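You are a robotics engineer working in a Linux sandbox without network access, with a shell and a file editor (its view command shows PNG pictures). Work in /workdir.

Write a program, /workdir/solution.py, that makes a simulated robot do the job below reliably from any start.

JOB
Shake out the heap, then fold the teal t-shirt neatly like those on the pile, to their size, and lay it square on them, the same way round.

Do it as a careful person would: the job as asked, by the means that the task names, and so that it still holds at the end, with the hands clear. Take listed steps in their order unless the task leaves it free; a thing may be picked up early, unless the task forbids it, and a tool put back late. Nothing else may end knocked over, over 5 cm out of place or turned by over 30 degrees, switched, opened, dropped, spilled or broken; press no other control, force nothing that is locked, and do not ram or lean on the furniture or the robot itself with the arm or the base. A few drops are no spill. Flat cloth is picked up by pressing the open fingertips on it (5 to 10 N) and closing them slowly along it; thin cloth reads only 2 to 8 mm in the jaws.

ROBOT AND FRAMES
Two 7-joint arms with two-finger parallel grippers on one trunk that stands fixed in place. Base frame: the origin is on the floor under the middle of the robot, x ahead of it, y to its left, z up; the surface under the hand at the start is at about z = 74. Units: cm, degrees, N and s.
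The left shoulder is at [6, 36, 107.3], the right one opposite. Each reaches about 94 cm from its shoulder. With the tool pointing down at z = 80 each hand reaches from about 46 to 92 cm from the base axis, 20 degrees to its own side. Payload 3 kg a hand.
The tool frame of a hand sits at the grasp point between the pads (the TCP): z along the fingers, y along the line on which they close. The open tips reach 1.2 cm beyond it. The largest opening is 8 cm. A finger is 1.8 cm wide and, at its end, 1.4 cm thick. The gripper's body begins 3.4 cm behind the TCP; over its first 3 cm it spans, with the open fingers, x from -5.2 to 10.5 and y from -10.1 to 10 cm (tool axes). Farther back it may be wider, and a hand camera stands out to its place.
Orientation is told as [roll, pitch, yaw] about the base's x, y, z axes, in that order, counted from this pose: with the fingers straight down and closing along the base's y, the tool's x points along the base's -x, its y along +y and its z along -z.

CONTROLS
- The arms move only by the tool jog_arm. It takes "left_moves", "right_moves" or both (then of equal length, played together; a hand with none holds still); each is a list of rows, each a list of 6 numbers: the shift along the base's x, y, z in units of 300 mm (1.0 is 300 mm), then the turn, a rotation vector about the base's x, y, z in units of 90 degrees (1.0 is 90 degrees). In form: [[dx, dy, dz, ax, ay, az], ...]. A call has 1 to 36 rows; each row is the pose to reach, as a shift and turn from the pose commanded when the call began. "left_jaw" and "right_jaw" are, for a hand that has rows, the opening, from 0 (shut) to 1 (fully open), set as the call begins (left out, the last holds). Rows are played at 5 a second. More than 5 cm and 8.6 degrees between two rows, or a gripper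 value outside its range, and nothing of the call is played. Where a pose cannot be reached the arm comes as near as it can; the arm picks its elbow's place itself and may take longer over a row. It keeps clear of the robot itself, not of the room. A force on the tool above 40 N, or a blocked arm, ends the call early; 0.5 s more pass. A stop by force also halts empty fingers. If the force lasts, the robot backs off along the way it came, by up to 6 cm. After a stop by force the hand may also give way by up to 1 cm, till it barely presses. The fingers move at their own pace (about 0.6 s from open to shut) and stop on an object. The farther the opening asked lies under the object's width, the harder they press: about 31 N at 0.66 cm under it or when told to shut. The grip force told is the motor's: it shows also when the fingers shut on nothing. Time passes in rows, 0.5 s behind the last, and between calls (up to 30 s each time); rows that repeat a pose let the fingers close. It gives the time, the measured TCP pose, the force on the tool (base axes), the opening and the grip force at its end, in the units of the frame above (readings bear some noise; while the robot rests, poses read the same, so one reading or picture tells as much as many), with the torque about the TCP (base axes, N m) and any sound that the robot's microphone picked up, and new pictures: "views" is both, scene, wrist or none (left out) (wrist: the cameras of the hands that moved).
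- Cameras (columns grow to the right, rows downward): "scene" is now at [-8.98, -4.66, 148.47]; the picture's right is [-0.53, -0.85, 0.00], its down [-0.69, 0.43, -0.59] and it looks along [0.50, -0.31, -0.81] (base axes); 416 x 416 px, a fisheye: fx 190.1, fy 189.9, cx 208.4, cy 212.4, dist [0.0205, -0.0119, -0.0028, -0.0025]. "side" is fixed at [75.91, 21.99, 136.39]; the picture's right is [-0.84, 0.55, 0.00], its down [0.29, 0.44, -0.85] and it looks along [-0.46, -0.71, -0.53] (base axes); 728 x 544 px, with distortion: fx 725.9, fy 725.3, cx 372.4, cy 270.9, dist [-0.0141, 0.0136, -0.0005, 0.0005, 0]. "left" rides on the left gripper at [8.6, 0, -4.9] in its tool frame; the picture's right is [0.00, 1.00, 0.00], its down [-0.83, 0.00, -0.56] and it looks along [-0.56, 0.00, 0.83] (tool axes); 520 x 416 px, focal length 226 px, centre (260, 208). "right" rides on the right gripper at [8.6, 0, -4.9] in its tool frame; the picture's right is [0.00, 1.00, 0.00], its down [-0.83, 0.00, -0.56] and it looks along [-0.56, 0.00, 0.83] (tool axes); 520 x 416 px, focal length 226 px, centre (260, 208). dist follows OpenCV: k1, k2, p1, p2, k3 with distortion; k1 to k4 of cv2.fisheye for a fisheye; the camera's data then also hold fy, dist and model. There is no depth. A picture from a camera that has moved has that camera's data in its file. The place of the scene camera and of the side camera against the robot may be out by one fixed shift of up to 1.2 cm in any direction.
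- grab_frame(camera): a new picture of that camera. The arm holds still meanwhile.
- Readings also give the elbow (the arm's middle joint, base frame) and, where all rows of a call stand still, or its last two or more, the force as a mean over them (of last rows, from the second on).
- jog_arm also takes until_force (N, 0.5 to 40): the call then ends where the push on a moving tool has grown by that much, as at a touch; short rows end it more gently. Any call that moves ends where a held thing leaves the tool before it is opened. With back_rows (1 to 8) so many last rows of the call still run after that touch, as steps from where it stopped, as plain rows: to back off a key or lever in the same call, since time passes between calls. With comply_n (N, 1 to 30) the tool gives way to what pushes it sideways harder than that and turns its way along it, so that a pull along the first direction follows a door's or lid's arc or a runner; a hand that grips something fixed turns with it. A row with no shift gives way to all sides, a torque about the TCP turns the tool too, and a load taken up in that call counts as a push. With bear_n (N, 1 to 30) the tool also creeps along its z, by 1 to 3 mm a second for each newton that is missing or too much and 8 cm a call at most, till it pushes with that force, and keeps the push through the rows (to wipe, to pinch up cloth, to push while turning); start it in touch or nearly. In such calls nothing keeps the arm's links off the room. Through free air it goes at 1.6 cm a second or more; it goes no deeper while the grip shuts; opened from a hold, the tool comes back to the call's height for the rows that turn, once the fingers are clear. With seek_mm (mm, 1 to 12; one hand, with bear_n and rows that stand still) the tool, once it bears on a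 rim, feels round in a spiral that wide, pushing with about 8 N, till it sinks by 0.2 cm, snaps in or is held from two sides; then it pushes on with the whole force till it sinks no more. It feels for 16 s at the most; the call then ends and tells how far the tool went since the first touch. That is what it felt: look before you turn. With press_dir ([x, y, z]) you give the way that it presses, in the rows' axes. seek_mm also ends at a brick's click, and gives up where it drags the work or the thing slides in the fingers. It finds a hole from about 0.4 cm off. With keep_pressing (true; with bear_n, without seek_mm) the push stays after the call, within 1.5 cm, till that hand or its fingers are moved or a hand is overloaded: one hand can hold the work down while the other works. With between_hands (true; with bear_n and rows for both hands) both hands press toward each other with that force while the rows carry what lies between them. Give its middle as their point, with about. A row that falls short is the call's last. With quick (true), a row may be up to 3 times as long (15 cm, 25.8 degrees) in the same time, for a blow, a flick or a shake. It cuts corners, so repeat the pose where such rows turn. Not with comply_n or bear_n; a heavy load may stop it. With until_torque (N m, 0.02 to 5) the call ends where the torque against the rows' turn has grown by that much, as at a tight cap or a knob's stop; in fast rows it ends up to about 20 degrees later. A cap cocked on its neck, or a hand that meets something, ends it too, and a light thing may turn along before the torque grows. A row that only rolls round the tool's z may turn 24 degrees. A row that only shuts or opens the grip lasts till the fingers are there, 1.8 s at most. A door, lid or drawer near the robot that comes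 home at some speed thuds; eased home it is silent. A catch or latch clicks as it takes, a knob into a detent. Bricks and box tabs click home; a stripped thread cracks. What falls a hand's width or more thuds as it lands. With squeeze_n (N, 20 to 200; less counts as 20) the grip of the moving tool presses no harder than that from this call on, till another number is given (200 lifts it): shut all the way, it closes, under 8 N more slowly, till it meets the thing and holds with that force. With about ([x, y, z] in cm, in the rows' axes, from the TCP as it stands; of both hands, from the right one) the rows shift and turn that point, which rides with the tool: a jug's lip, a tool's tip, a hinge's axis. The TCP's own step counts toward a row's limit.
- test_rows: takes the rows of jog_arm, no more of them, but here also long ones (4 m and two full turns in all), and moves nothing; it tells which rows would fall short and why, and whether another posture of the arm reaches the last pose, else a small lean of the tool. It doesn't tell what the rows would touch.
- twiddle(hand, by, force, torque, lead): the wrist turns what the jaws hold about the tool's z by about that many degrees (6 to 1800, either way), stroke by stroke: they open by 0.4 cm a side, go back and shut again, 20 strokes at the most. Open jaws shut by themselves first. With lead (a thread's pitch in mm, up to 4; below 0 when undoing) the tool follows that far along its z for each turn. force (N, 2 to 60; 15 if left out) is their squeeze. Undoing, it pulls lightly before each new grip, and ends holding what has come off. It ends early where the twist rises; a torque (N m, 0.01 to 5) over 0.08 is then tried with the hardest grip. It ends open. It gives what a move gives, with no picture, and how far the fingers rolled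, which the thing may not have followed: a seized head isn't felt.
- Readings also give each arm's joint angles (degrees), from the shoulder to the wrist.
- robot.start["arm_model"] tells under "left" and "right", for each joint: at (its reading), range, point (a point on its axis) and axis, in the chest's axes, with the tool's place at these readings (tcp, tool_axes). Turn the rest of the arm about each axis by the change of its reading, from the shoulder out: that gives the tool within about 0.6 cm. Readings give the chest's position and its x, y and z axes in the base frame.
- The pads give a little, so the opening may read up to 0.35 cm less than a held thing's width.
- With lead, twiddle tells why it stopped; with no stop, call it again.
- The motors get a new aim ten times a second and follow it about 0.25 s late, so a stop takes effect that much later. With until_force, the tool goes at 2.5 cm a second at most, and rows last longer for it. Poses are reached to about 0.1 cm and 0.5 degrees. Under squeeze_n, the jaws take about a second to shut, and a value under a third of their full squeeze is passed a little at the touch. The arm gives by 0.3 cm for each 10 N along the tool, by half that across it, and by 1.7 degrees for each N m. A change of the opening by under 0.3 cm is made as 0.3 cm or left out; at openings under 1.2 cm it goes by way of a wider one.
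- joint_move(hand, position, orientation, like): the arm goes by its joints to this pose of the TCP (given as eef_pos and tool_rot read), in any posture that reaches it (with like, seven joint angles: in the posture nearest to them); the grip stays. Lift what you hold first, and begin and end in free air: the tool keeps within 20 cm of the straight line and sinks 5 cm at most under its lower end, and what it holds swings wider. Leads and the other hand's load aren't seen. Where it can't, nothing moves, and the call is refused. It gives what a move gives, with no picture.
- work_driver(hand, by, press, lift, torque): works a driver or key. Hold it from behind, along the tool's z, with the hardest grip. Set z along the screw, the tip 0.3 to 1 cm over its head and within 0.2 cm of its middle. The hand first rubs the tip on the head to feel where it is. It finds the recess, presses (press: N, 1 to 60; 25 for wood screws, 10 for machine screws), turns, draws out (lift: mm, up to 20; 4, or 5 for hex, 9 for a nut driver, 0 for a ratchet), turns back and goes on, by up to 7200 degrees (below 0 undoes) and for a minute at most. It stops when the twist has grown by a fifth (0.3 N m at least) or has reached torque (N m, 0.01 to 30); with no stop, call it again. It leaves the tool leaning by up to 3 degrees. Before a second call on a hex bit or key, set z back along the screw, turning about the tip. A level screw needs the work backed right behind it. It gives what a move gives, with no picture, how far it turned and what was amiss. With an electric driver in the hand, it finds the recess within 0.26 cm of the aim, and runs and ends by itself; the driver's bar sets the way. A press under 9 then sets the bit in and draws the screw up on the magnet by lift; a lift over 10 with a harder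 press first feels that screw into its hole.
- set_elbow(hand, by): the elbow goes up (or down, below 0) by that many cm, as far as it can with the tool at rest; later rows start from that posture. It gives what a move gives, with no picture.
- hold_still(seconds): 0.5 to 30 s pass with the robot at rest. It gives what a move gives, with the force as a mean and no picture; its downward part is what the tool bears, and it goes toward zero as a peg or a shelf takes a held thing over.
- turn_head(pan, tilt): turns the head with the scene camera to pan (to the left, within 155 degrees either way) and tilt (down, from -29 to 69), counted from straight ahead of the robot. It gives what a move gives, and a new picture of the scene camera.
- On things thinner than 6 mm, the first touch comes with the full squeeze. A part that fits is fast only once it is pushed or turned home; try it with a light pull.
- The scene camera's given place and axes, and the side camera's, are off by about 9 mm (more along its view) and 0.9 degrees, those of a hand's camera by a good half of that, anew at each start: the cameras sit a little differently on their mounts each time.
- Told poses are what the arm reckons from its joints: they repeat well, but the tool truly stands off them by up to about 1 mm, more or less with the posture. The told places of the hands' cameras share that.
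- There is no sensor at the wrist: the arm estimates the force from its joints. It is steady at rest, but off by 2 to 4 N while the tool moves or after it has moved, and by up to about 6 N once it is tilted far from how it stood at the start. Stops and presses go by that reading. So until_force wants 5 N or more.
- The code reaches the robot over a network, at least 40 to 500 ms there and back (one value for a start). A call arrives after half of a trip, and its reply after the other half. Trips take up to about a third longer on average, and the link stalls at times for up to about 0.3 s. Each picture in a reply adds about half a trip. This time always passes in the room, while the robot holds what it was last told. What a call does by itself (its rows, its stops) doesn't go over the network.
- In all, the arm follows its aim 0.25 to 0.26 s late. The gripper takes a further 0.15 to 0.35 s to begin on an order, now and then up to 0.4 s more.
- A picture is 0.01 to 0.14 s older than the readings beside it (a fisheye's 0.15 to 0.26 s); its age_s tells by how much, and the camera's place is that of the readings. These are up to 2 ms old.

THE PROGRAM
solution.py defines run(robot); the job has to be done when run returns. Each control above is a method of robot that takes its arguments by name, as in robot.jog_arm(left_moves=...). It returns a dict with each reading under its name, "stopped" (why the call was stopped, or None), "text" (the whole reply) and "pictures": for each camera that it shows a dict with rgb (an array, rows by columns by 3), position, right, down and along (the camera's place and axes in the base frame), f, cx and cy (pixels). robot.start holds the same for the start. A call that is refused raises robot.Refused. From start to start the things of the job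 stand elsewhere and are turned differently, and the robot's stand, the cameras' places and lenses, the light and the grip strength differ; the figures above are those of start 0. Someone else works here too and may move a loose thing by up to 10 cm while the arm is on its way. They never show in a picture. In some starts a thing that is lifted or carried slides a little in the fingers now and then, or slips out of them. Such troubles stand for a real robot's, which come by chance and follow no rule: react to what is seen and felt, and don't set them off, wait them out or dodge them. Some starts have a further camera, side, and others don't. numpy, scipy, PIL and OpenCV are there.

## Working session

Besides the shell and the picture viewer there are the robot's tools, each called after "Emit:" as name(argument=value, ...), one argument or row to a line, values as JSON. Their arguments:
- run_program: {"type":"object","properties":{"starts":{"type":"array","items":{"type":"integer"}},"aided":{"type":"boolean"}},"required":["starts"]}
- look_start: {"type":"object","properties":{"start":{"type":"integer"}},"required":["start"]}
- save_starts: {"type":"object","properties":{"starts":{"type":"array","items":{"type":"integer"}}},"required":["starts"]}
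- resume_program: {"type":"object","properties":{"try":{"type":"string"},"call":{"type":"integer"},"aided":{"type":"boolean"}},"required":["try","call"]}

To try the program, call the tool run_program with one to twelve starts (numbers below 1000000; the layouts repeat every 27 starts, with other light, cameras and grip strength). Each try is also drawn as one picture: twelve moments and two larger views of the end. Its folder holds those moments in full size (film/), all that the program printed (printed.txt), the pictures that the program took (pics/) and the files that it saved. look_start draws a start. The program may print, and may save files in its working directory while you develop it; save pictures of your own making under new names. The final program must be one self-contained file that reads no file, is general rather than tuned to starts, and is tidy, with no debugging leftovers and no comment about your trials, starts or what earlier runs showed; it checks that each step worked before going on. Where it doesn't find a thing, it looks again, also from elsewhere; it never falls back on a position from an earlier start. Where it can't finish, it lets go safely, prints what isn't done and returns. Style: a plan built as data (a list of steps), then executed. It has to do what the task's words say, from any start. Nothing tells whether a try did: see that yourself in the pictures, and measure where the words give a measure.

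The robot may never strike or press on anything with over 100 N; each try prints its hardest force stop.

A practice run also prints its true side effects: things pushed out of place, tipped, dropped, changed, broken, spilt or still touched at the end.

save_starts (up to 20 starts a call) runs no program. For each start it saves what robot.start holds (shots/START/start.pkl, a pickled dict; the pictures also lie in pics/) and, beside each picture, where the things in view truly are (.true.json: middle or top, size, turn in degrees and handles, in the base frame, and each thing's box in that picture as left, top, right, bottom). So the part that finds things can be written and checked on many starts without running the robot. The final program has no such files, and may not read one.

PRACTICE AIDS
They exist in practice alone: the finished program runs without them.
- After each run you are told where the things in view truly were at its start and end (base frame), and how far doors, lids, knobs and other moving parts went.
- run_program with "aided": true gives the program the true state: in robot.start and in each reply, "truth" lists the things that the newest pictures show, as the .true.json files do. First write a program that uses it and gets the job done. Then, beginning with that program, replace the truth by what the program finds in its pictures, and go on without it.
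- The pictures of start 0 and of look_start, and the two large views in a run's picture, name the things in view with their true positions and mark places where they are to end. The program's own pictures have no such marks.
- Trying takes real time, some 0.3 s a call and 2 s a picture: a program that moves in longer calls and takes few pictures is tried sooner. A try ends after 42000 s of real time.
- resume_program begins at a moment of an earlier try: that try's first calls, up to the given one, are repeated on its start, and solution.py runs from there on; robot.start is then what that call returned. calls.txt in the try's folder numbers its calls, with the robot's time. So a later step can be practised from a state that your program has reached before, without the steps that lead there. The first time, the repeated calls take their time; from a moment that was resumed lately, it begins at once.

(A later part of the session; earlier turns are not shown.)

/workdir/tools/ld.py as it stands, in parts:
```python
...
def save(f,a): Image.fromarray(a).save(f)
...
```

```bash
cd /workdir && grep -v "^      J" runs/031_start7/log.txt | cut -c1-210 | grep -v "^    T" 
```

```text
start 7 {}
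STEP find_pile
#1 look_down<find_pile t=3.4 w=7  | l [45.98, -3.02, 119.99] F[1.0, 0.0, -0.4] o3.59 | r [52.0, -51.98, 123.95] F[0.2, 0.4, -2.0] o3.59
  > locate_pile Pile([ 54.6 -12.4],8.0,28.50,35.75)
STEP measure_pile
#2 measure_pile t=5.5 w=5  | l [39.98, 24.03, 115.96] F[-0.2, -1.1, -1.0] o7.96 | r [51.97, -52.01, 123.98] F[0.2, -0.5, -1.2] o3.59
#3 measure_pile t=7.6 w=5  | l [40.01, 23.98, 115.98] F[-0.2, -0.7, -0.5] o7.96 | r [57.62, -12.34, 120.0] F[-1.0, 0.0, -2.2] o8.0
    P [55.7, -12.6, 76.9] -82.0
#4 measure_pile t=10.4 w=7  | l [39.99, 23.99, 116.02] F[0.3, -0.4, 0.5] o7.96 | r [51.62, -11.95, 120.04] F[2.8, 1.9, 0.5] o8.0
    P [55.7, -12.6, 76.9] -82.0
#5 measure_pile t=12.4 w=4  | l [40.0, 23.98, 116.02] F[0.4, 0.8, 0.9] o7.96 | r [54.01, -40.03, 121.93] F[0.2, 2.3, 0.3] o8.0
  > locate_pile Pile([ 55.79 -13.06],6.8,27.60,35.55)
  > locate_pile Pile([ 55.58 -11.99],6.9,27.70,35.65)
  > pile Pile([ 55.64 -12.54],7.3,27.93,35.65) [-0.52  0.14  0.05]
STEP hang_up
#6 look_down<pick_up t=14.7 w=5  | l [39.99, 23.99, 116.02] F[0.5, 1.0, 0.7] o7.96 | r [53.96, -49.98, 122.1] F[0.8, 0.1, -1.7] o3.59
  > locate_tips ['([ 52.5 -51.6],-118.0)', '([ 69.3 -34.7],26.2)', '([ 51.2 -33.7],156.1)']
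#7 pinch<pick_up t=17.4 w=32  | l [40.0, 24.0, 116.02] F[-0.3, 0.6, 0.0] o7.96 | r [52.59, -51.59, 76.31] F[0.7, -0.9, -0.3] o8.0
#8 pinch<pick_up:press t=19.6 w=138  | l [39.97, 24.01, 116.02] F[-0.3, 0.6, 0.1] o7.96 | r [52.68, -51.62, 75.32] F[-1.3, 0.3, 8.4] o7.96
#9 pinch<pick_up:shut t=22.6 w=201  | l [39.98, 24.0, 116.02] F[-0.6, 0.3, 0.1] o7.96 | r [52.75, -51.69, 75.35] F[2.2, 0.0, 8.4] o0.62
    P [55.7, -12.6, 76.9] -82.0
#10 hang_up t=26.1 w=271  | l [54.03, 3.93, 110.01] F[-0.3, -0.1, 0.3] o7.96 | r [41.81, -27.99, 165.56] F[0.6, -2.4, -2.1] o0.62
    P [55.7, -12.6, 76.9] -82.0
  > relocate_pile Pile([ 55.64 -12.54],7.3,27.93,35.65)
STEP catch_corner
#11 catch_corner t=28.6 w=156  | l [62.0, -9.88, 99.96] F[0.7, -4.1, 0.6] o7.96 | r [41.82, -28.0, 165.56] F[1.9, -3.9, -1.4] o0.62
    P [55.7, -12.6, 76.9] -82.0
#12 catch_corner t=30.4 w=106  | l [51.26, -2.58, 100.05] F[1.2, -4.0, 2.8] o7.96 | r [41.81, -27.96, 165.53] F[0.8, -2.7, -1.0] o0.62
    P [55.7, -12.6, 76.9] -82.0
  > locate_lowest_tip [ 40.  -22.2  95.2]
#13 catch_corner t=32.4 w=133  | l [39.34, -23.59, 98.98] F[-0.2, -3.2, 2.7] o7.96 | r [41.81, -27.98, 165.53] F[1.6, -4.3, -1.1] o0.62
    P [55.7, -12.6, 76.9] -82.0
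#14 catch_corner:shut t=34.3 w=117  | l [39.34, -23.57, 98.98] F[-0.1, -3.2, 2.8] o0.35 | r [41.82, -27.97, 165.53] F[1.6, -4.3, -1.1] o0.62
    P [55.7, -12.6, 76.9] -82.0
STEP shake_out
#15 shake_out t=39.1 w=297  | l [66.02, -18.11, 125.89] F[0.0, -3.0, 2.8] o0.35 | r [65.99, -84.2, 126.03] F[2.5, 3.0, 1.3] o0.59
#16 shake_out t=42.4 w=204  | l [36.06, -17.91, 92.07] F[2.1, -2.3, 3.2] o0.35 | r [35.92, -84.25, 92.11] F[1.8, 3.1, 0.6] o0.59
    P [55.7, -12.6, 76.9] -82.0
#17 look_down<shake_out t=46.3 w=223  | l [36.05, -17.92, 92.06] F[1.1, -1.6, 3.7] o0.35 | r [48.03, -65.99, 121.96] F[-0.1, 0.7, -3.0] o3.59
    P [55.7, -12.6, 76.9] -82.0
  > locate_collar ([ 47. -74.],-51.7)
STEP spread
#18 pinch<spread t=49.1 w=148  | l [36.05, -17.92, 92.06] F[1.8, -1.3, 3.6] o0.35 | r [56.21, -56.57, 76.31] F[0.4, 0.1, 0.3] o8.0
#19 pinch<spread:press t=51.2 w=116  | l [36.03, -17.9, 92.07] F[1.9, -1.3, 3.5] o0.35 | r [56.21, -56.61, 75.48] F[0.5, 1.4, 8.2] o8.0
#20 pinch<spread:shut t=54.4 w=178  | l [36.02, -17.89, 92.07] F[1.5, -1.1, 3.2] o0.35 | r [56.29, -56.69, 75.48] F[0.4, 1.2, 6.5] o0.47
    P [55.7, -12.6, 76.9] -82.0
#21 lay_sideways<spread t=59.6 w=275  | l [35.13, -12.4, 134.4] F[2.2, -0.1, 0.9] o0.35 | r [19.58, -62.1, 128.92] F[4.7, 2.2, -0.5] o0.47
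#22 tauten<lay_sideways t=62.5 w=130  | l [35.17, -12.4, 134.39] F[1.9, -0.5, 0.8] o0.35 | r [18.17, -66.79, 128.4] F[2.4, 3.6, -0.7] o0.47
  > tauten 57.3
#23 lay_sideways<spread t=67.5 w=273  | l [75.45, -10.1, 82.51] F[0.5, -0.2, 1.6] o0.35 | r [71.94, -66.76, 76.89] F[0.9, 2.2, 0.0] o0.47
    P [56.9, -7.9, 76.9] -91.0
#24 look_down<lay_sideways t=71.4 w=128  | l [39.93, 24.0, 115.98] F[-0.7, -0.2, -0.7] o3.63 | r [50.81, -59.07, 124.0] F[-0.3, -0.3, -1.0] o3.55
  > locate_collar ([ 55.4 -73.3],-88.4)
  > locate_chest ['([ 55.4 -73.3],-94.3)', True]
STEP fold_across
#25 pinch<fold_across t=74.9 w=39  | l [38.76, -35.09, 76.69] F[-0.2, 0.6, 1.9] o8.0 | r [74.13, -37.69, 76.69] F[1.9, 0.5, -0.1] o7.96
#26 pinch<fold_across:press t=77.1 w=123  | l [39.09, -35.19, 75.63] F[-0.5, -0.5, 4.4] o8.0 | r [74.5, -37.76, 75.61] F[0.7, 0.5, 7.8] o7.96
#27 pinch<fold_across:shut t=82.6 w=341  | l [39.22, -35.27, 75.59] F[0.0, -1.2, 8.2] o0.51 | r [74.58, -37.77, 75.62] F[-0.3, -1.1, 7.6] o0.62
    P [56.9, -7.9, 76.9] -91.0
#28 fold_across t=86.0 w=199  | l [36.74, -48.69, 105.5] F[0.6, -1.8, 2.9] o0.47 | r [73.4, -52.02, 105.5] F[2.2, -0.5, -0.9] o0.47
#29 fold_across t=89.7 w=216  | l [39.99, -16.95, 81.31] F[0.1, -0.1, 1.3] o0.47 | r [76.01, -20.08, 81.3] F[1.4, -1.7, 0.5] o0.47
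    P [56.9, -7.9, 76.9] -91.0
#30 look_down<fold_across t=94.2 w=165  | l [35.97, 13.94, 110.02] F[0.4, -1.2, -1.2] o3.59 | r [60.87, -39.65, 120.01] F[0.7, 0.1, -2.0] o3.59
    P [56.9, -7.9, 76.9] -91.0
  > locate_collar ([ 57.9 -52.3],-87.8)
  > locate_chest ['([ 57.9 -52.3],-91.0)', True]
STEP lift_by_side
#31 pinch<lift_by_side t=97.3 w=61  | l [45.44, -18.8, 80.5] F[1.4, -0.3, 0.9] o8.0 | r [44.09, -41.71, 76.61] F[0.7, -0.1, -0.7] o8.0
#32 pinch<lift_by_side:press t=99.5 w=149  | l [45.52, -18.87, 79.58] F[-0.6, 2.0, 7.8] o8.0 | r [44.17, -41.61, 75.64] F[-0.8, -0.7, 9.3] o8.0
#33 pinch<lift_by_side:shut t=102.2 w=217  | l [45.52, -18.97, 79.57] F[0.3, -1.4, 6.6] o0.66 | r [44.23, -41.68, 75.64] F[3.0, 0.1, 6.0] o0.82
    P [56.9, -7.9, 76.9] -91.0
#34 lift_by_side t=108.4 w=450  | l [41.61, -24.14, 128.51] F[0.6, -0.1, 1.9] o0.66 | r [65.23, -21.16, 128.61] F[0.4, -1.9, -3.6] o0.78
STEP lay_on_pile
#35 lay_on_pile t=112.3 w=278  | l [38.5, 0.63, 103.86] F[1.0, -0.7, 1.0] o0.66 | r [62.16, 3.55, 103.89] F[0.2, -2.6, -1.7] o0.78
    P [56.9, -7.9, 76.9] -91.0
#36 lay_on_pile t=115.8 w=261  | l [42.35, -26.09, 80.98] F[-1.1, 1.3, -0.9] o0.66 | r [65.11, -23.2, 81.04] F[1.4, -2.0, 0.2] o0.78
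    P [56.9, -7.9, 76.9] -91.0
#37 look_down<lay_on_pile t=121.2 w=209  | l [32.02, 23.95, 112.0] F[0.0, -0.5, 0.1] o3.67 | r [57.59, -14.54, 117.99] F[-0.5, -1.3, -2.5] o3.59
    P [56.9, -7.9, 76.9] -91.0
STEP smooth
#38 smooth t=124.7 w=76  | l [32.01, 23.96, 112.01] F[0.5, -1.0, -0.6] o3.67 | r [66.84, -22.32, 80.29] F[1.6, 0.2, 1.5] o3.55
#39 smooth t=126.9 w=142  | l [32.01, 23.97, 112.02] F[0.7, -0.2, -0.6] o3.67 | r [58.83, -23.41, 80.32] F[1.5, -0.3, 0.9] o3.55
#40 smooth t=129.0 w=125  | l [32.01, 23.97, 112.01] F[0.3, -0.2, -1.5] o3.67 | r [50.83, -24.41, 80.26] F[0.5, 0.4, 0.6] o3.59
#41 smooth t=131.2 w=130  | l [32.01, 23.96, 112.01] F[-0.2, -1.0, -1.6] o3.67 | r [42.81, -25.43, 80.28] F[0.5, 0.1, 0.3] o3.59
#42 smooth t=133.8 w=126  | l [32.01, 23.96, 112.02] F[-0.1, -0.6, -1.3] o3.67 | r [41.44, -14.35, 80.26] F[2.3, 0.2, -0.2] o3.59
#43 smooth t=136.2 w=147  | l [32.01, 23.96, 112.01] F[0.7, -0.3, -0.5] o3.67 | r [40.01, -3.24, 80.44] F[1.3, -0.5, 1.5] o3.55
#44 smooth t=138.4 w=140  | l [32.0, 23.96, 112.02] F[0.3, -0.5, -1.4] o3.67 | r [48.02, -2.24, 80.34] F[0.5, -0.1, 3.5] o3.55
#45 smooth t=140.5 w=134  | l [31.98, 23.95, 112.02] F[-0.3, 0.2, -0.9] o3.67 | r [55.95, -1.28, 80.27] F[1.7, -1.7, 3.3] o3.55
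#46 smooth t=142.7 w=127  | l [31.97, 23.95, 112.02] F[-0.4, -0.2, -0.8] o3.67 | r [64.02, -0.22, 80.26] F[1.6, 0.4, 1.4] o3.59
#47 look_down<smooth t=145.0 w=59  | l [31.99, 23.95, 112.02] F[0.6, 0.6, -0.2] o3.67 | r [57.61, -14.55, 117.96] F[0.8, 0.5, -2.9] o3.59
    P [56.9, -7.9, 76.9] -91.0
STEP inspect
  > locate_collar ([ 73.3 -10.4],4.0)
PRINT Trying to check that it lies neatly: the shirt overhangs the pile by 5.0 cm.
PRINT Not done: check that it lies neatly.
#48 profile t=148.0 w=8  | l [31.99, 23.96, 112.02] F[0.7, -0.1, -0.3] o3.67 | r [59.05, -39.38, 86.44] F[1.4, -3.1, 0.7] o8.0
    P [56.9, -7.9, 76.9] -91.0
#49 profile t=149.4 w=3  | l [31.99, 23.95, 112.02] F[0.7, -0.4, -0.1] o3.67 | r [59.05, -39.31, 106.49] F[0.2, -2.5, -3.1] o8.0
TRUTH {'name': 'teal t-shirt', 'centre': [54.1, -13.2, 78.7], 'corners': [[36.2, -1.8, 78.7], [39.6, -29.0, 78.3], [71.8, -24.0, 76.0], [70.3, 2.9, 79.1]], 'top_z': 80.8, 'own_corners': [[65.9, -8.1, 78.4], [63
```

```bash
cd /workdir && python tools/prof.py /tmp/n02.png 031:{7,19,15,9,23,1,4,13} | cut -c1-260; python tools/prof.py /tmp/n03.png 031:{17,18,2,21} | cut -c1-260
```

```text
7 s -20.5..16.3 l -20.6..12.6 edges -20.4/12.1 -19.5/12.0 -18.1/12.2 -17.7/12.5 -16.4/12.4 | neck [15.3, -3.1] own [[9.0, -0.0], [6.4, -9.7], [3.6, 1.1], [4.4, -9.3]] top 80.8 corners [[-20.8, 5.7], [-16.9, -21.4], [15.2, -15.8], [13.2, 11.0]]
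19 s -19.2..17.1 l -14.3..17.8 edges -13.9/14.0 -14.2/14.4 -13.9/14.2 -13.5/14.1 -13.5/13.7 | neck [16.1, 0.9] own [[9.5, 3.0], [8.5, -3.4], [5.6, 5.2], [1.2, -5.4]] top 82.1 corners [[-19.0, 12.5], [-17.7, -12.5], [14.6, -13.8], [14.9, 14.5]]
15 s -19.7..16.6 l -14.9..13.7 edges -14.3/13.0 -14.8/13.6 -14.6/13.3 -14.8/13.0 -13.9/12.9 | neck [14.7, 0.4] own [[8.1, 0.6], [7.7, -4.0], [6.0, 4.3], [4.4, -6.3]] top 81.6 corners [[-18.6, 12.0], [-17.6, -13.7], [14.4, -13.8], [15.5, 13.2]]
9 s -19.5..18.0 l -14.1..14.4 edges -13.3/13.9 -14.0/14.3 -13.9/14.2 -13.7/13.8 -13.6/13.9 | neck [16.9, 0.6] own [[9.0, 1.9], [9.1, -4.0], [6.4, 5.2], [2.2, -5.1]] top 82.1 corners [[-18.3, 12.7], [-17.0, -13.1], [16.3, -13.1], [15.9, 14.1]]
23 s -18.7..17.2 l -17.5..14.5 edges -13.4/12.8 -14.9/13.8 -15.7/14.5 -17.4/13.0 -14.4/13.0 | neck [16.4, -2.5] own [[10.9, 3.9], [8.5, -8.2], [6.7, 1.9], [7.8, -1.0]] top 82.9 corners [[-18.7, -12.3], [15.7, -14.5], [18.4, 5.4], [-15.2, 12.3]]
1 s -19.3..17.5 l -14.2..14.6 edges -13.4/14.1 -14.0/14.5 -13.9/14.1 -13.8/13.7 -14.1/13.6 | neck [16.3, 1.2] own [[7.5, -0.4], [8.7, -7.9], [5.7, 5.0], [0.9, -5.5]] top 82.4 corners [[-18.0, 11.5], [-17.4, -12.1], [15.4, -14.5], [15.3, 13.9]]
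4 s -18.8..18.1 l -14.5..13.7 edges -13.5/13.1 -14.1/13.6 -14.3/13.7 -14.5/13.4 -14.3/13.1 | neck [16.6, 0.1] own [[9.8, 0.1], [9.9, -7.2], [6.3, 3.6], [3.6, -6.1]] top 82.8 corners [[-17.2, -12.2], [15.2, -14.6], [16.2, 12.3], [-16.8, 12.1]]
13 s -19.7..17.5 l -14.9..13.7 edges -14.4/12.9 -14.7/13.6 -14.6/13.5 -14.7/13.6 -14.7/13.6 | neck [16.2, 0.0] own [[9.7, 2.3], [9.0, -6.6], [6.5, 4.4], [1.9, -5.7]] top 81.6 corners [[-17.3, -12.9], [15.7, -15.0], [14.9, 14.0], [-19.5, 9.7]]
17 s -17.8..17.1 l -16.4..14.5 edges -13.5/12.1 -14.4/12.7 -14.6/13.0 -15.6/13.6 -15.5/14.4 | neck [16.2, -2.4] own [[9.2, -1.2], [8.0, -7.8], [5.9, 3.8], [6.3, -0.9]] top 82.0 corners [[-17.2, -12.6], [15.5, -14.5], [13.5, 15.6], [-16.5, 11.5]]
18 s -19.2..17.6 l -14.1..13.6 edges -13.5/12.7 -13.6/13.4 -13.8/13.5 -13.9/13.4 -13.5/13.5 | neck [16.4, -0.7] own [[9.7, 1.3], [10.8, -5.4], [6.1, 5.3], [3.9, -6.1]] top 81.5 corners [[-18.7, 11.8], [-17.4, -13.2], [14.6, -14.0], [16.1, 13.9]]
2 s -17.6..17.6 l -13.6..14.1 edges -13.0/12.8 -13.6/14.1 -13.3/14.0 -13.1/13.6 -13.0/13.5 | neck [16.7, 0.3] own [[11.6, 1.7], [11.2, -3.3], [5.1, 5.0], [4.5, -6.2]] top 81.8 corners [[-17.0, 11.7], [-16.6, -12.7], [15.6, -13.3], [16.8, 13.7]]
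21 s -18.9..17.1 l -13.6..13.2 edges -13.1/12.4 -13.6/13.2 -13.1/13.2 -13.3/12.9 -13.1/12.9 | neck [16.0, 0.8] own [[8.5, -3.5], [12.8, -5.9], [4.7, 5.4], [2.5, -6.9]] top 82.0 corners [[-18.7, 10.4], [-16.2, -13.2], [14.9, -13.6], [15.8, 12.6]]
```

View /tmp/n02.png

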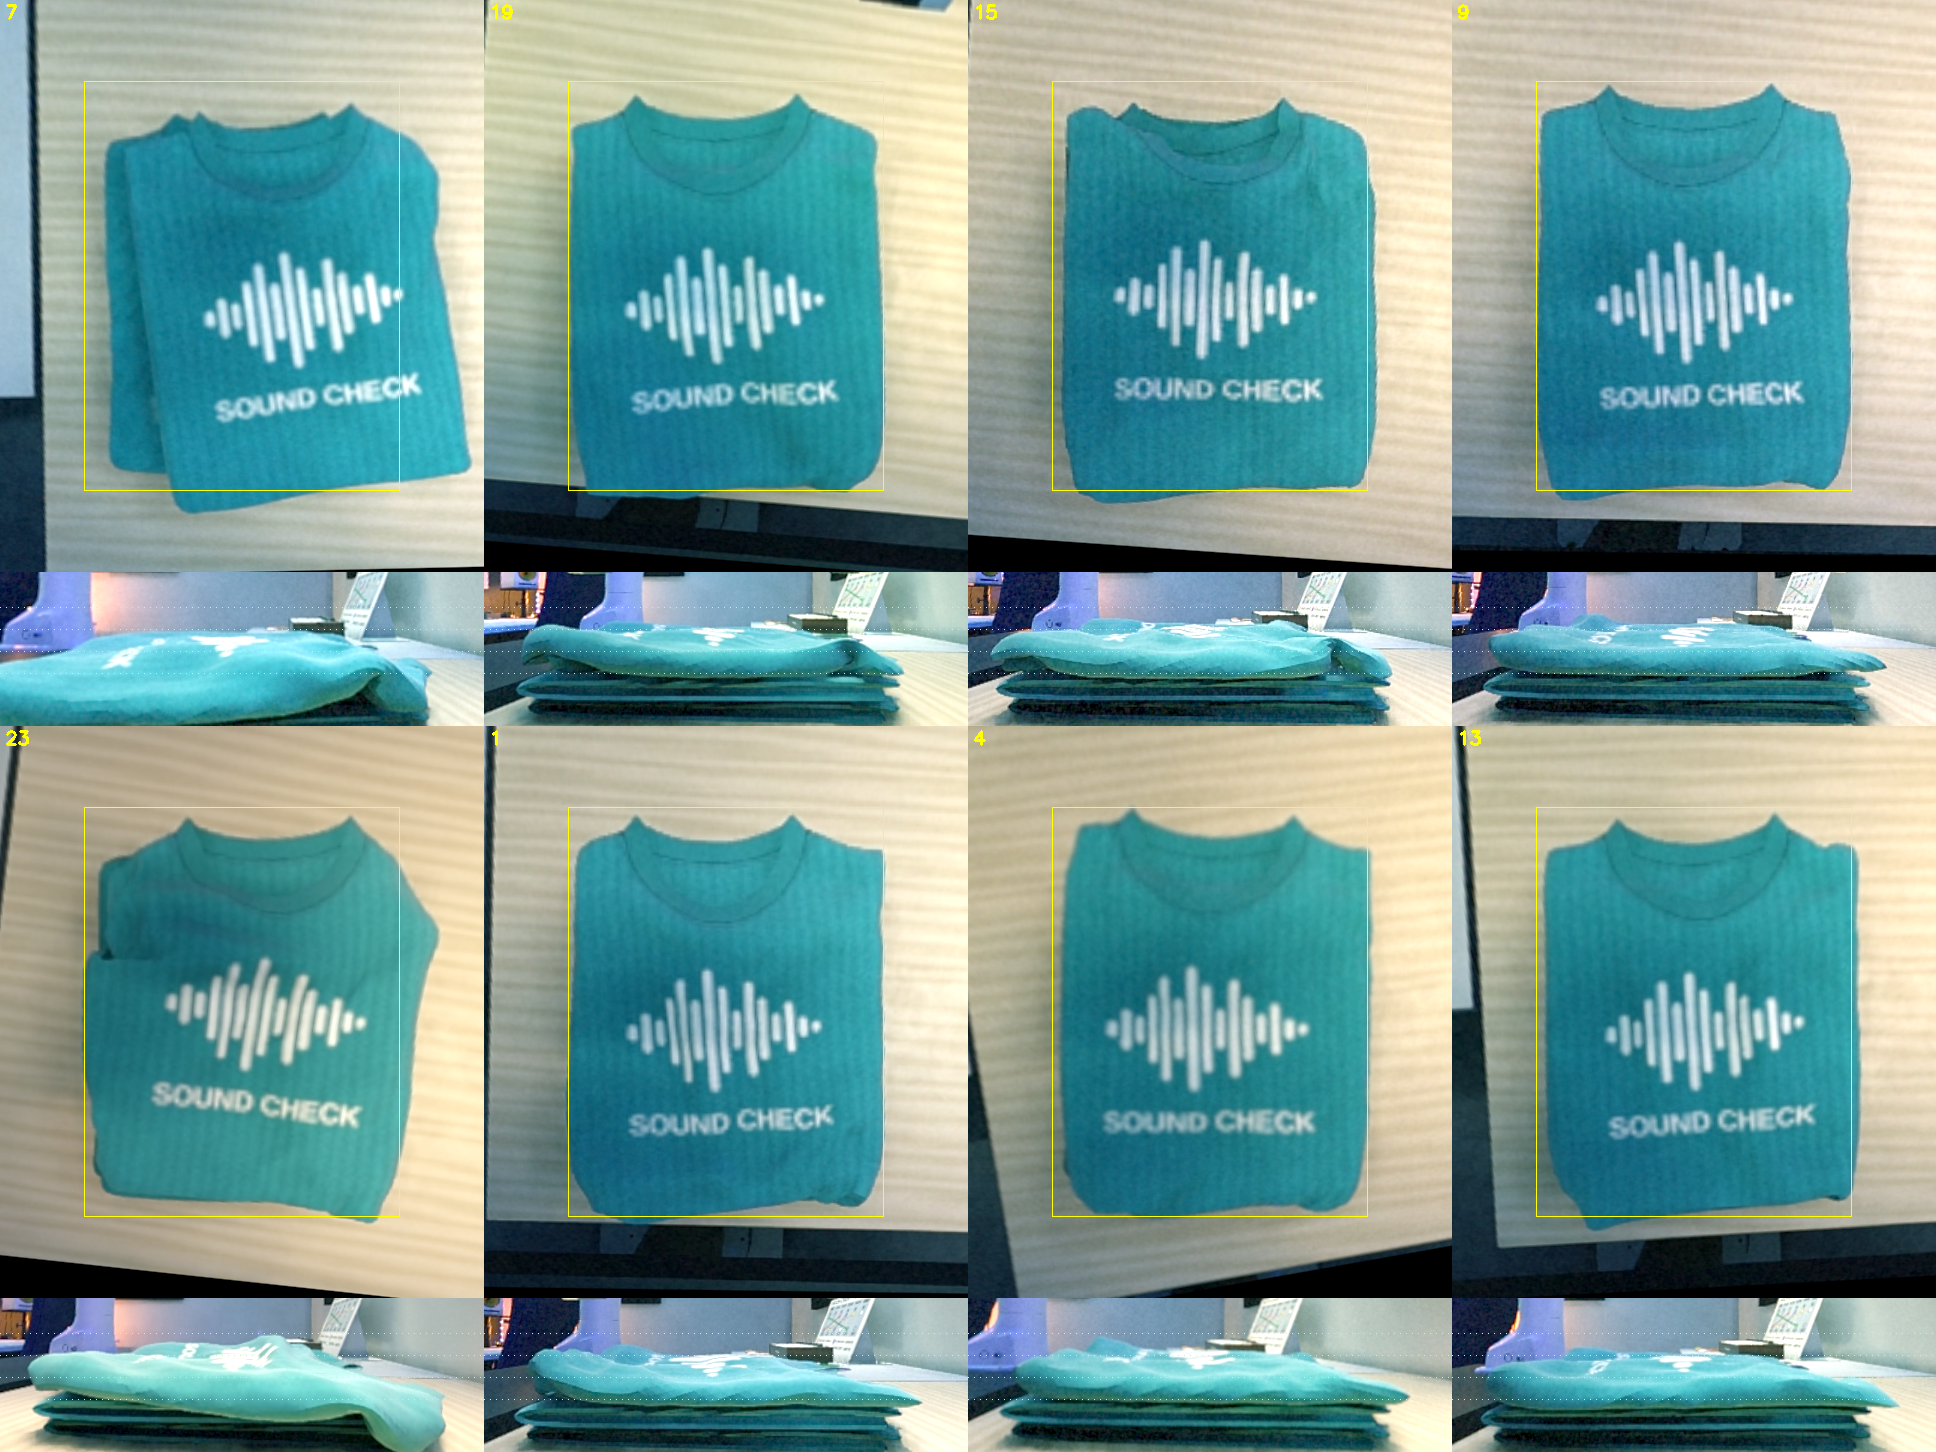

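View /tmp/n03.png

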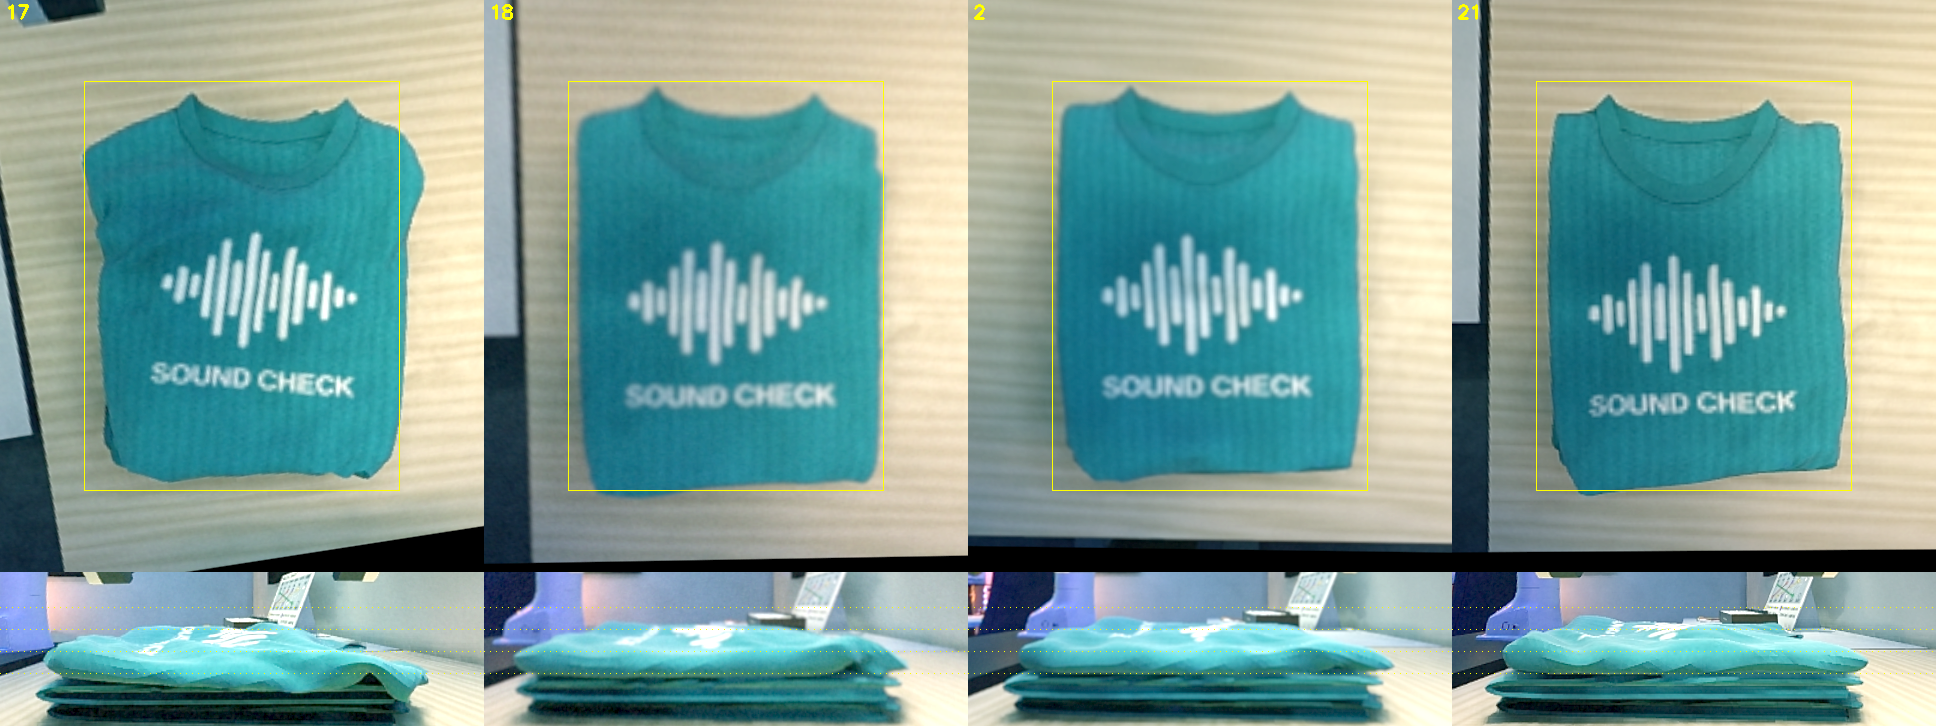

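```bash
cd /workdir && ls runs/031_start7 | grep -E "p0(16|17|2[0-4])" | grep png | tr '\n' ' '; ls runs/031_start7/film; cat tools/mont.py; grep -E "^#2[0-3] " -A2 runs/031_start7/log.txt | cut -c1-260; sed -n 15,30p runs/031_start7/calls.txt | cut -c1-200; cat runs/031_start7/printed.txt
```

```text
p016_left.png p016_right.png p016_scene.png p017_right.png p017_scene.png p020_right.png p021_left.png p021_right.png p021_scene.png p023_left.png p023_right.png p023_scene.png p024_left.png p024_right.png p024_scene.png 00_0s.png
01_8s.png
02_23s.png
03_30s.png
04_42s.png
05_60s.png
06_71s.png
07_86s.png
08_99s.png
09_116s.png
10_136s.png
11_149s.png
import sys
from PIL import Image, ImageDraw
def mont(files,out,cols,w=None,labels=None):
    ims=[Image.open(f).convert('RGB') for f in files]
    if w: ims=[im.resize((w,int(im.height*w/im.width)),Image.LANCZOS) for im in ims]
    W=max(i.width for i in ims);H=max(i.height for i in ims)
    rows=(len(ims)+cols-1)//cols
    M=Image.new('RGB',(W*cols,H*rows))
    d=ImageDraw.Draw(M)
    for k,im in enumerate(ims):
        M.paste(im,((k%cols)*W,(k//cols)*H))
        d.text(((k%cols)*W+3,(k//cols)*H+3),labels[k] if labels else files[k][-28:],fill=(255,255,0))
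    M.save(out)
if __name__=='__main__':
    out=sys.argv[1];cols=int(sys.argv[2]);w=int(sys.argv[3])
    mont(sys.argv[4:],out,cols,w or None)
#20 pinch<spread:shut t=54.4 w=178  | l [36.02, -17.89, 92.07] F[1.5, -1.1, 3.2] o0.35 | r [56.29, -56.69, 75.48] F[0.4, 1.2, 6.5] o0.47
      J [41.7, 21.5, 22.3, 135.5, 15.9, -16.3, -22.3] e[ 18.  21. 134.] [-29.7, 33.6, 6.2, 125.7, -9.6, 21.1, 24.1] e[ 28. -47. 129.]
    T [[34.6, -14.8, 91.1], [48.3, -44.5, 74.2], [51.2, -82.4, 74.6], [64.2, -45.4, 74.1]] neck [47.6, -71.2, 74.2] open 0.35 top 94.4 corners [[35.7, -79.1, 75.1], [53.3, -80.9, 74.2], [65.2, -43.0, 74.2], [34.6, -14.8, 91.1]]
--
#21 lay_sideways<spread t=59.6 w=275  | l [35.13, -12.4, 134.4] F[2.2, -0.1, 0.9] o0.35 | r [19.58, -62.1, 128.92] F[4.7, 2.2, -0.5] o0.47
      J [41.1, -8.4, 18.0, 93.4, -4.1, 75.5, -35.2] e[  7.  32. 140.] [-45.8, -58.5, -12.1, 137.5, -3.9, 81.3, 30.8] e[-11. -21. 131.]
    T [[35.8, -8.8, 135.1], [41.1, -9.3, 94.7], [16.0, -54.1, 75.9], [24.6, -60.3, 114.4]] neck [17.9, -66.7, 111.6] open 0.15 top 136.8 corners [[15.8, -67.0, 104.7], [17.0, -69.4, 103.9], [41.1, -9.3, 94.7], [35.8, -8.8, 135.1]]
#22 tauten<lay_sideways t=62.5 w=130  | l [35.17, -12.4, 134.39] F[1.9, -0.5, 0.8] o0.35 | r [18.17, -66.79, 128.4] F[2.4, 3.6, -0.7] o0.47
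      J [41.1, -8.3, 18.0, 93.4, -4.1, 75.5, -35.2] e[  7.  32. 140.] [-45.6, -53.0, -17.2, 134.8, -5.8, 78.3, 26.7] e[-10. -23. 133.]
  > tauten 57.3
#23 lay_sideways<spread t=67.5 w=273  | l [75.45, -10.1, 82.51] F[0.5, -0.2, 1.6] o0.35 | r [71.94, -66.76, 76.89] F[0.9, 2.2, 0.0] o0.47
      J [28.0, 60.7, 7.4, 70.6, -5.3, 21.5, -60.6] e[ 33.  20. 116.] [-19.9, 51.0, -6.7, 100.2, -11.7, 1.6, 74.0] e[ 34. -47. 121.]
    T [[76.1, -7.0, 83.4], [38.0, -5.4, 76.8], [20.4, -58.6, 74.0], [66.6, -59.1, 74.1]] neck [56.2, -71.8, 74.2] open 0.82 top 84.6 corners [[20.4, -58.6, 74.0], [72.5, -69.8, 76.5], [76.1, -7.0, 83.4], [36.9, -5.6, 77.6]]
15 34.3 s jog_arm
16 39.1 s jog_arm
17 42.4 s jog_arm
18 46.3 s jog_arm
19 49.1 s jog_arm
20 51.2 s jog_arm
21 54.4 s jog_arm
22 59.6 s jog_arm
23 62.5 s jog_arm
24 67.5 s jog_arm
25 71.4 s jog_arm
26 74.9 s jog_arm
27 77.1 s jog_arm
28 82.6 s jog_arm
29 86.0 s jog_arm
30 89.7 s jog_arm
Trying to check that it lies neatly: the shirt overhangs the pile by 5.0 cm.
Not done: check that it lies neatly.
```

```bash
cd /workdir/runs && python ../tools/mont.py /tmp/n04.png 4 480 031_start7/p017_scene.png 031_start7/p021_scene.png 031_start7/p023_scene.png 031_start7/p024_scene.png 031_start7/film/04_42s.png 031_start7/film/05_60s.png 031_start7/p021_left.png 031_start7/p023_left.png 031_start7/film/06_71s.png 031_start7/p024_left.png 031_start7/p024_right.png 031_start7/p030_left.png; for d in 0{27,30,31}_start*; do echo -n "$d: "; grep "    P " $d/log.txt | uniq | tr '\n' ' '; echo; done | cut -c1-220
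```

```text
027_start0:     P [53.8, -6.5, 76.9] -87.0 
027_start1:     P [43.2, -10.6, 76.9] -89.0 
027_start10:     P [56.2, -10.0, 76.9] -91.0 
027_start13:     P [44.2, -8.2, 76.9] -93.0 
027_start14:     P [54.0, -10.8, 76.9] -95.0     P [54.1, -10.8, 76.9] -95.0 
027_start17:     P [57.9, -9.8, 76.9] -99.0 
027_start18:     P [50.5, -7.0, 76.9] -91.0 
027_start2:     P [47.5, -12.5, 76.9] -89.0 
027_start21:     P [49.9, -7.7, 76.9] -90.0     P [49.9, -7.7, 76.9] -89.0 
027_start4:     P [48.2, -10.5, 76.9] -100.0 
027_start7:     P [55.7, -12.6, 76.9] -82.0 
027_start9:     P [45.4, -12.9, 76.9] -89.0 
030_start0:     P [53.8, -6.5, 76.9] -87.0 
030_start1:     P [43.2, -10.6, 76.9] -89.0 
030_start13:     P [44.2, -8.2, 76.9] -93.0 
030_start15:     P [49.7, -12.7, 76.9] -86.0 
030_start17:     P [57.9, -9.8, 76.9] -99.0 
030_start18:     P [50.5, -7.0, 76.9] -91.0 
030_start19:     P [43.1, -13.4, 76.9] -85.0 
030_start23:     P [57.3, -11.9, 76.9] -84.0 
030_start3:     P [55.4, -7.1, 76.9] -95.0 
030_start4:     P [48.2, -10.5, 76.9] -100.0 
030_start7:     P [55.7, -12.6, 76.9] -82.0 
030_start9:     P [45.4, -12.9, 76.9] -89.0 
031_start1:     P [43.2, -10.6, 76.9] -89.0 
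031_start13:     P [44.2, -8.2, 76.9] -93.0 
031_start15:     P [49.7, -12.7, 76.9] -86.0 
031_start17:     P [57.9, -9.8, 76.9] -99.0 
031_start18:     P [50.5, -7.0, 76.9] -91.0 
031_start19:     P [43.1, -13.4, 76.9] -85.0     P [43.2, -13.4, 76.9] -85.0 
031_start2:     P [47.5, -12.5, 76.9] -89.0 
031_start21:     P [49.9, -7.7, 76.9] -90.0 
031_start23:     P [57.3, -11.9, 76.9] -84.0     P [57.4, -11.9, 76.9] -84.0 
031_start4:     P [48.2, -10.5, 76.9] -100.0 
031_start7:     P [55.7, -12.6, 76.9] -82.0     P [56.9, -7.9, 76.9] -91.0 
031_start9:     P [45.4, -12.9, 76.9] -89.0 
```

View /tmp/n04.png

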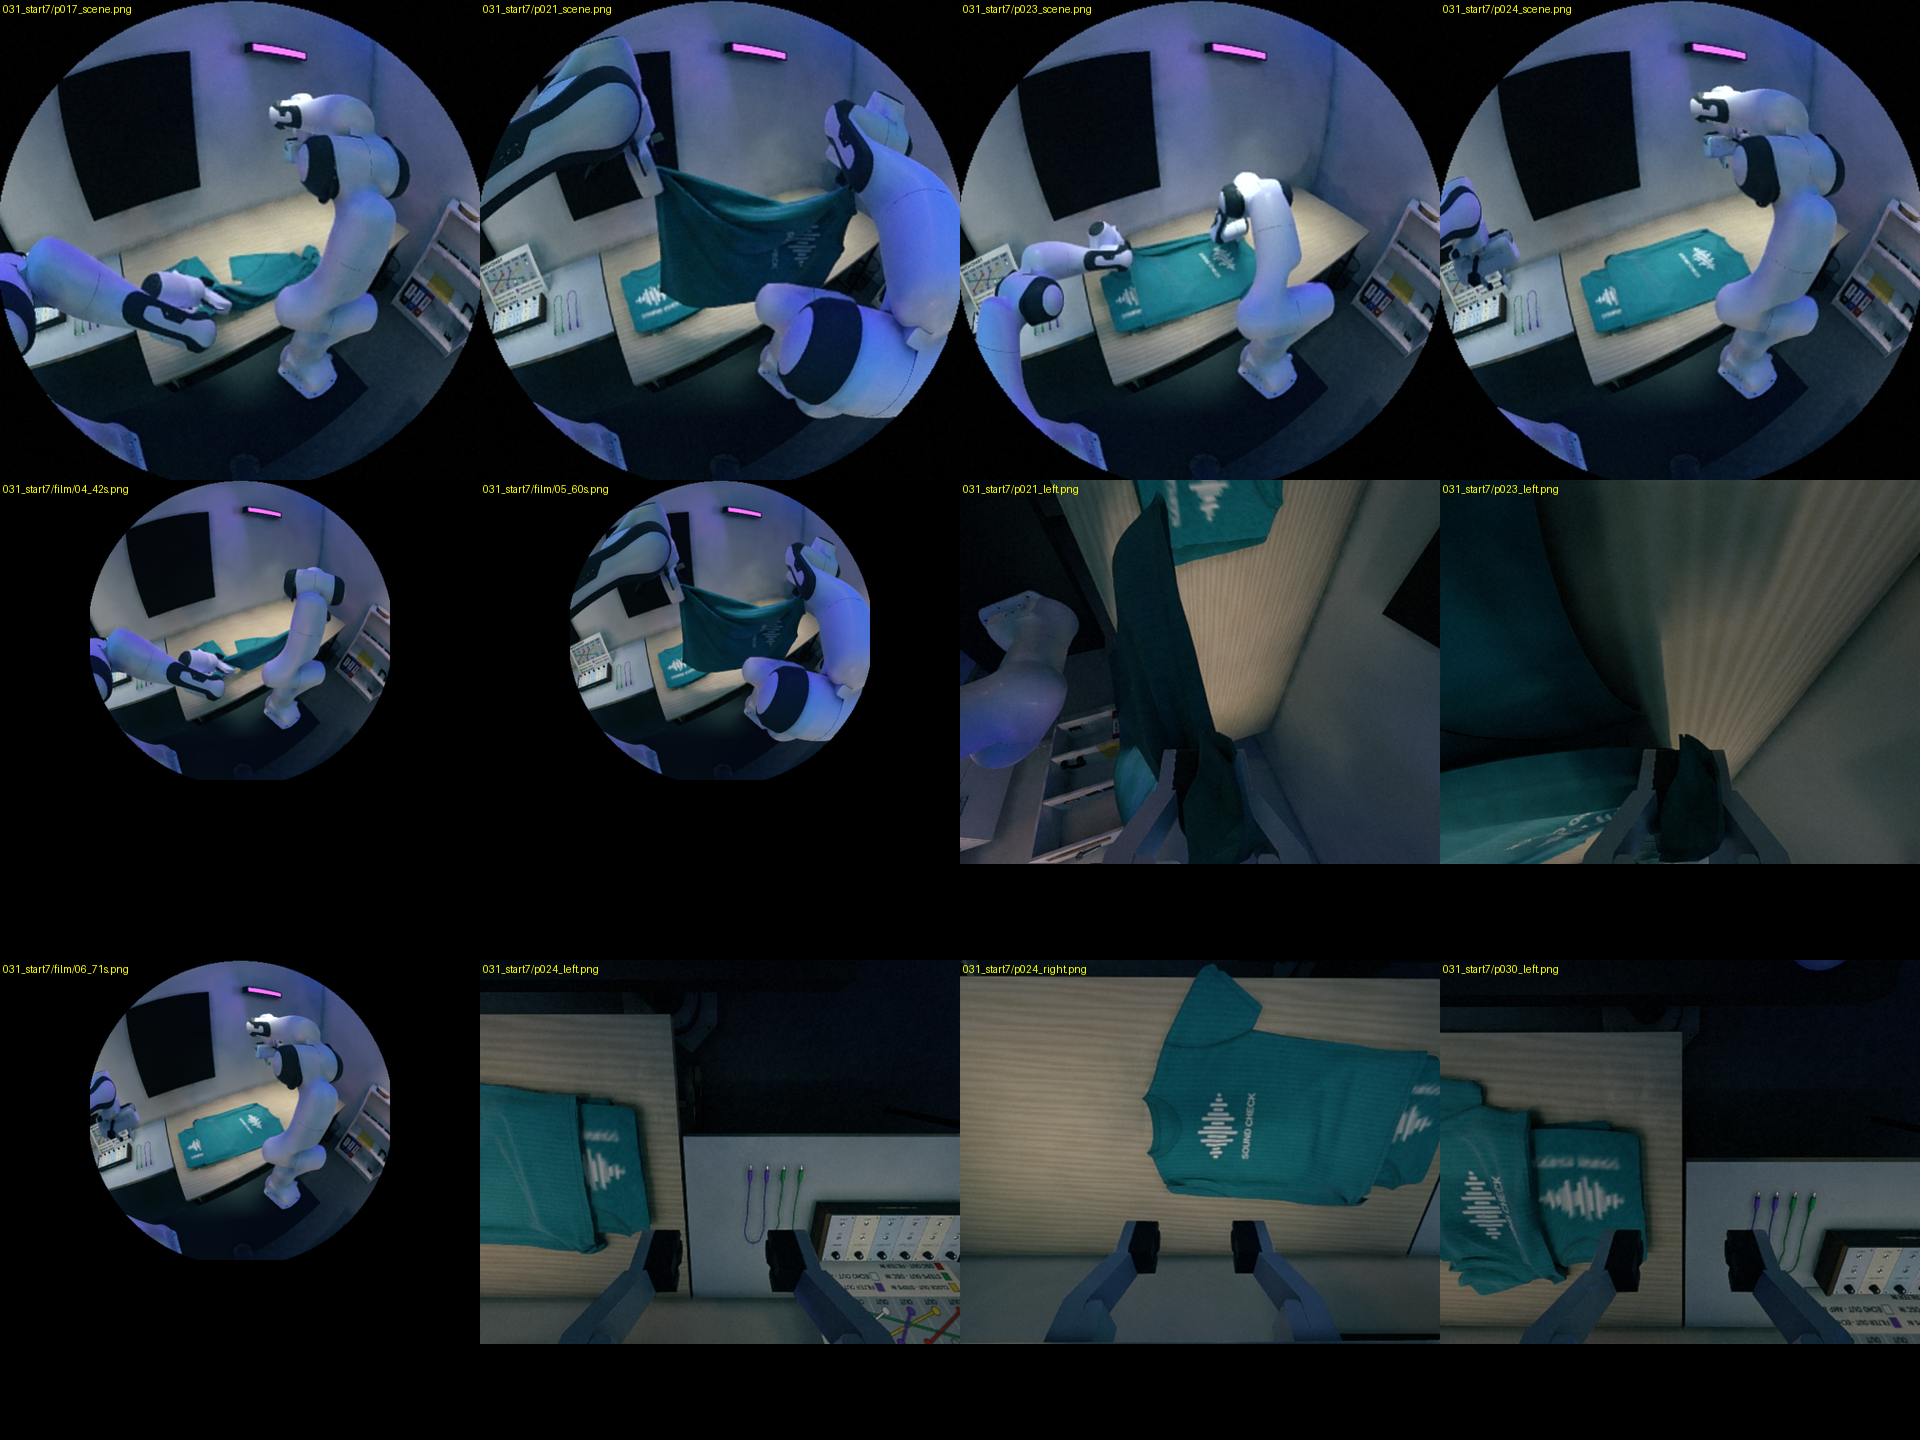

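```bash
cd /workdir/runs && python - <<'E'
from PIL import Image
import numpy as np
fs=['031_start7/p016_left.png','031_start7/p017_right.png','031_start7/p021_left.png','030_start7/p016_left.png','030_start7/p017_right.png','030_start7/p021_left.png','031_start23/p016_left.png','031_start19/p017_right.png','031_start19/p016_left.png']
ims=[]
for f in fs:
    a=np.array(Image.open(f).convert('RGB')).astype(float); a=(255*(a/np.percentile(a,99)).clip(0,1)**.6).astype(np.uint8); ims.append(np.array(Image.fromarray(a).resize((650,520),Image.LANCZOS)))
Image.fromarray(np.vstack([np.hstack(ims[i:i+3]) for i in (0,3,6)])).save('/tmp/n05.png')
E
for d in 027_start14 027_start21 031_start19 031_start23; do echo $d; grep -E "^#|    P " $d/log.txt | awk '/^#/{c=$1" "$2} /P \[/{if($0!=p)print c,$0; p=$0}'; done
```

```text
027_start14
#1 look_down<find_pile     P [54.0, -10.8, 76.9] -95.0
#23 lay_sideways<spread     P [54.1, -10.8, 76.9] -95.0
027_start21
#1 look_down<find_pile     P [49.9, -7.7, 76.9] -90.0
#33 pinch<fold_sides:shut     P [49.9, -7.7, 76.9] -89.0
031_start19
#1 look_down<find_pile     P [43.1, -13.4, 76.9] -85.0
#47 look_down<smooth     P [43.2, -13.4, 76.9] -85.0
031_start23
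#3 measure_pile     P [57.3, -11.9, 76.9] -84.0
#33 pinch<lift_by_side:shut     P [57.4, -11.9, 76.9] -84.0
```

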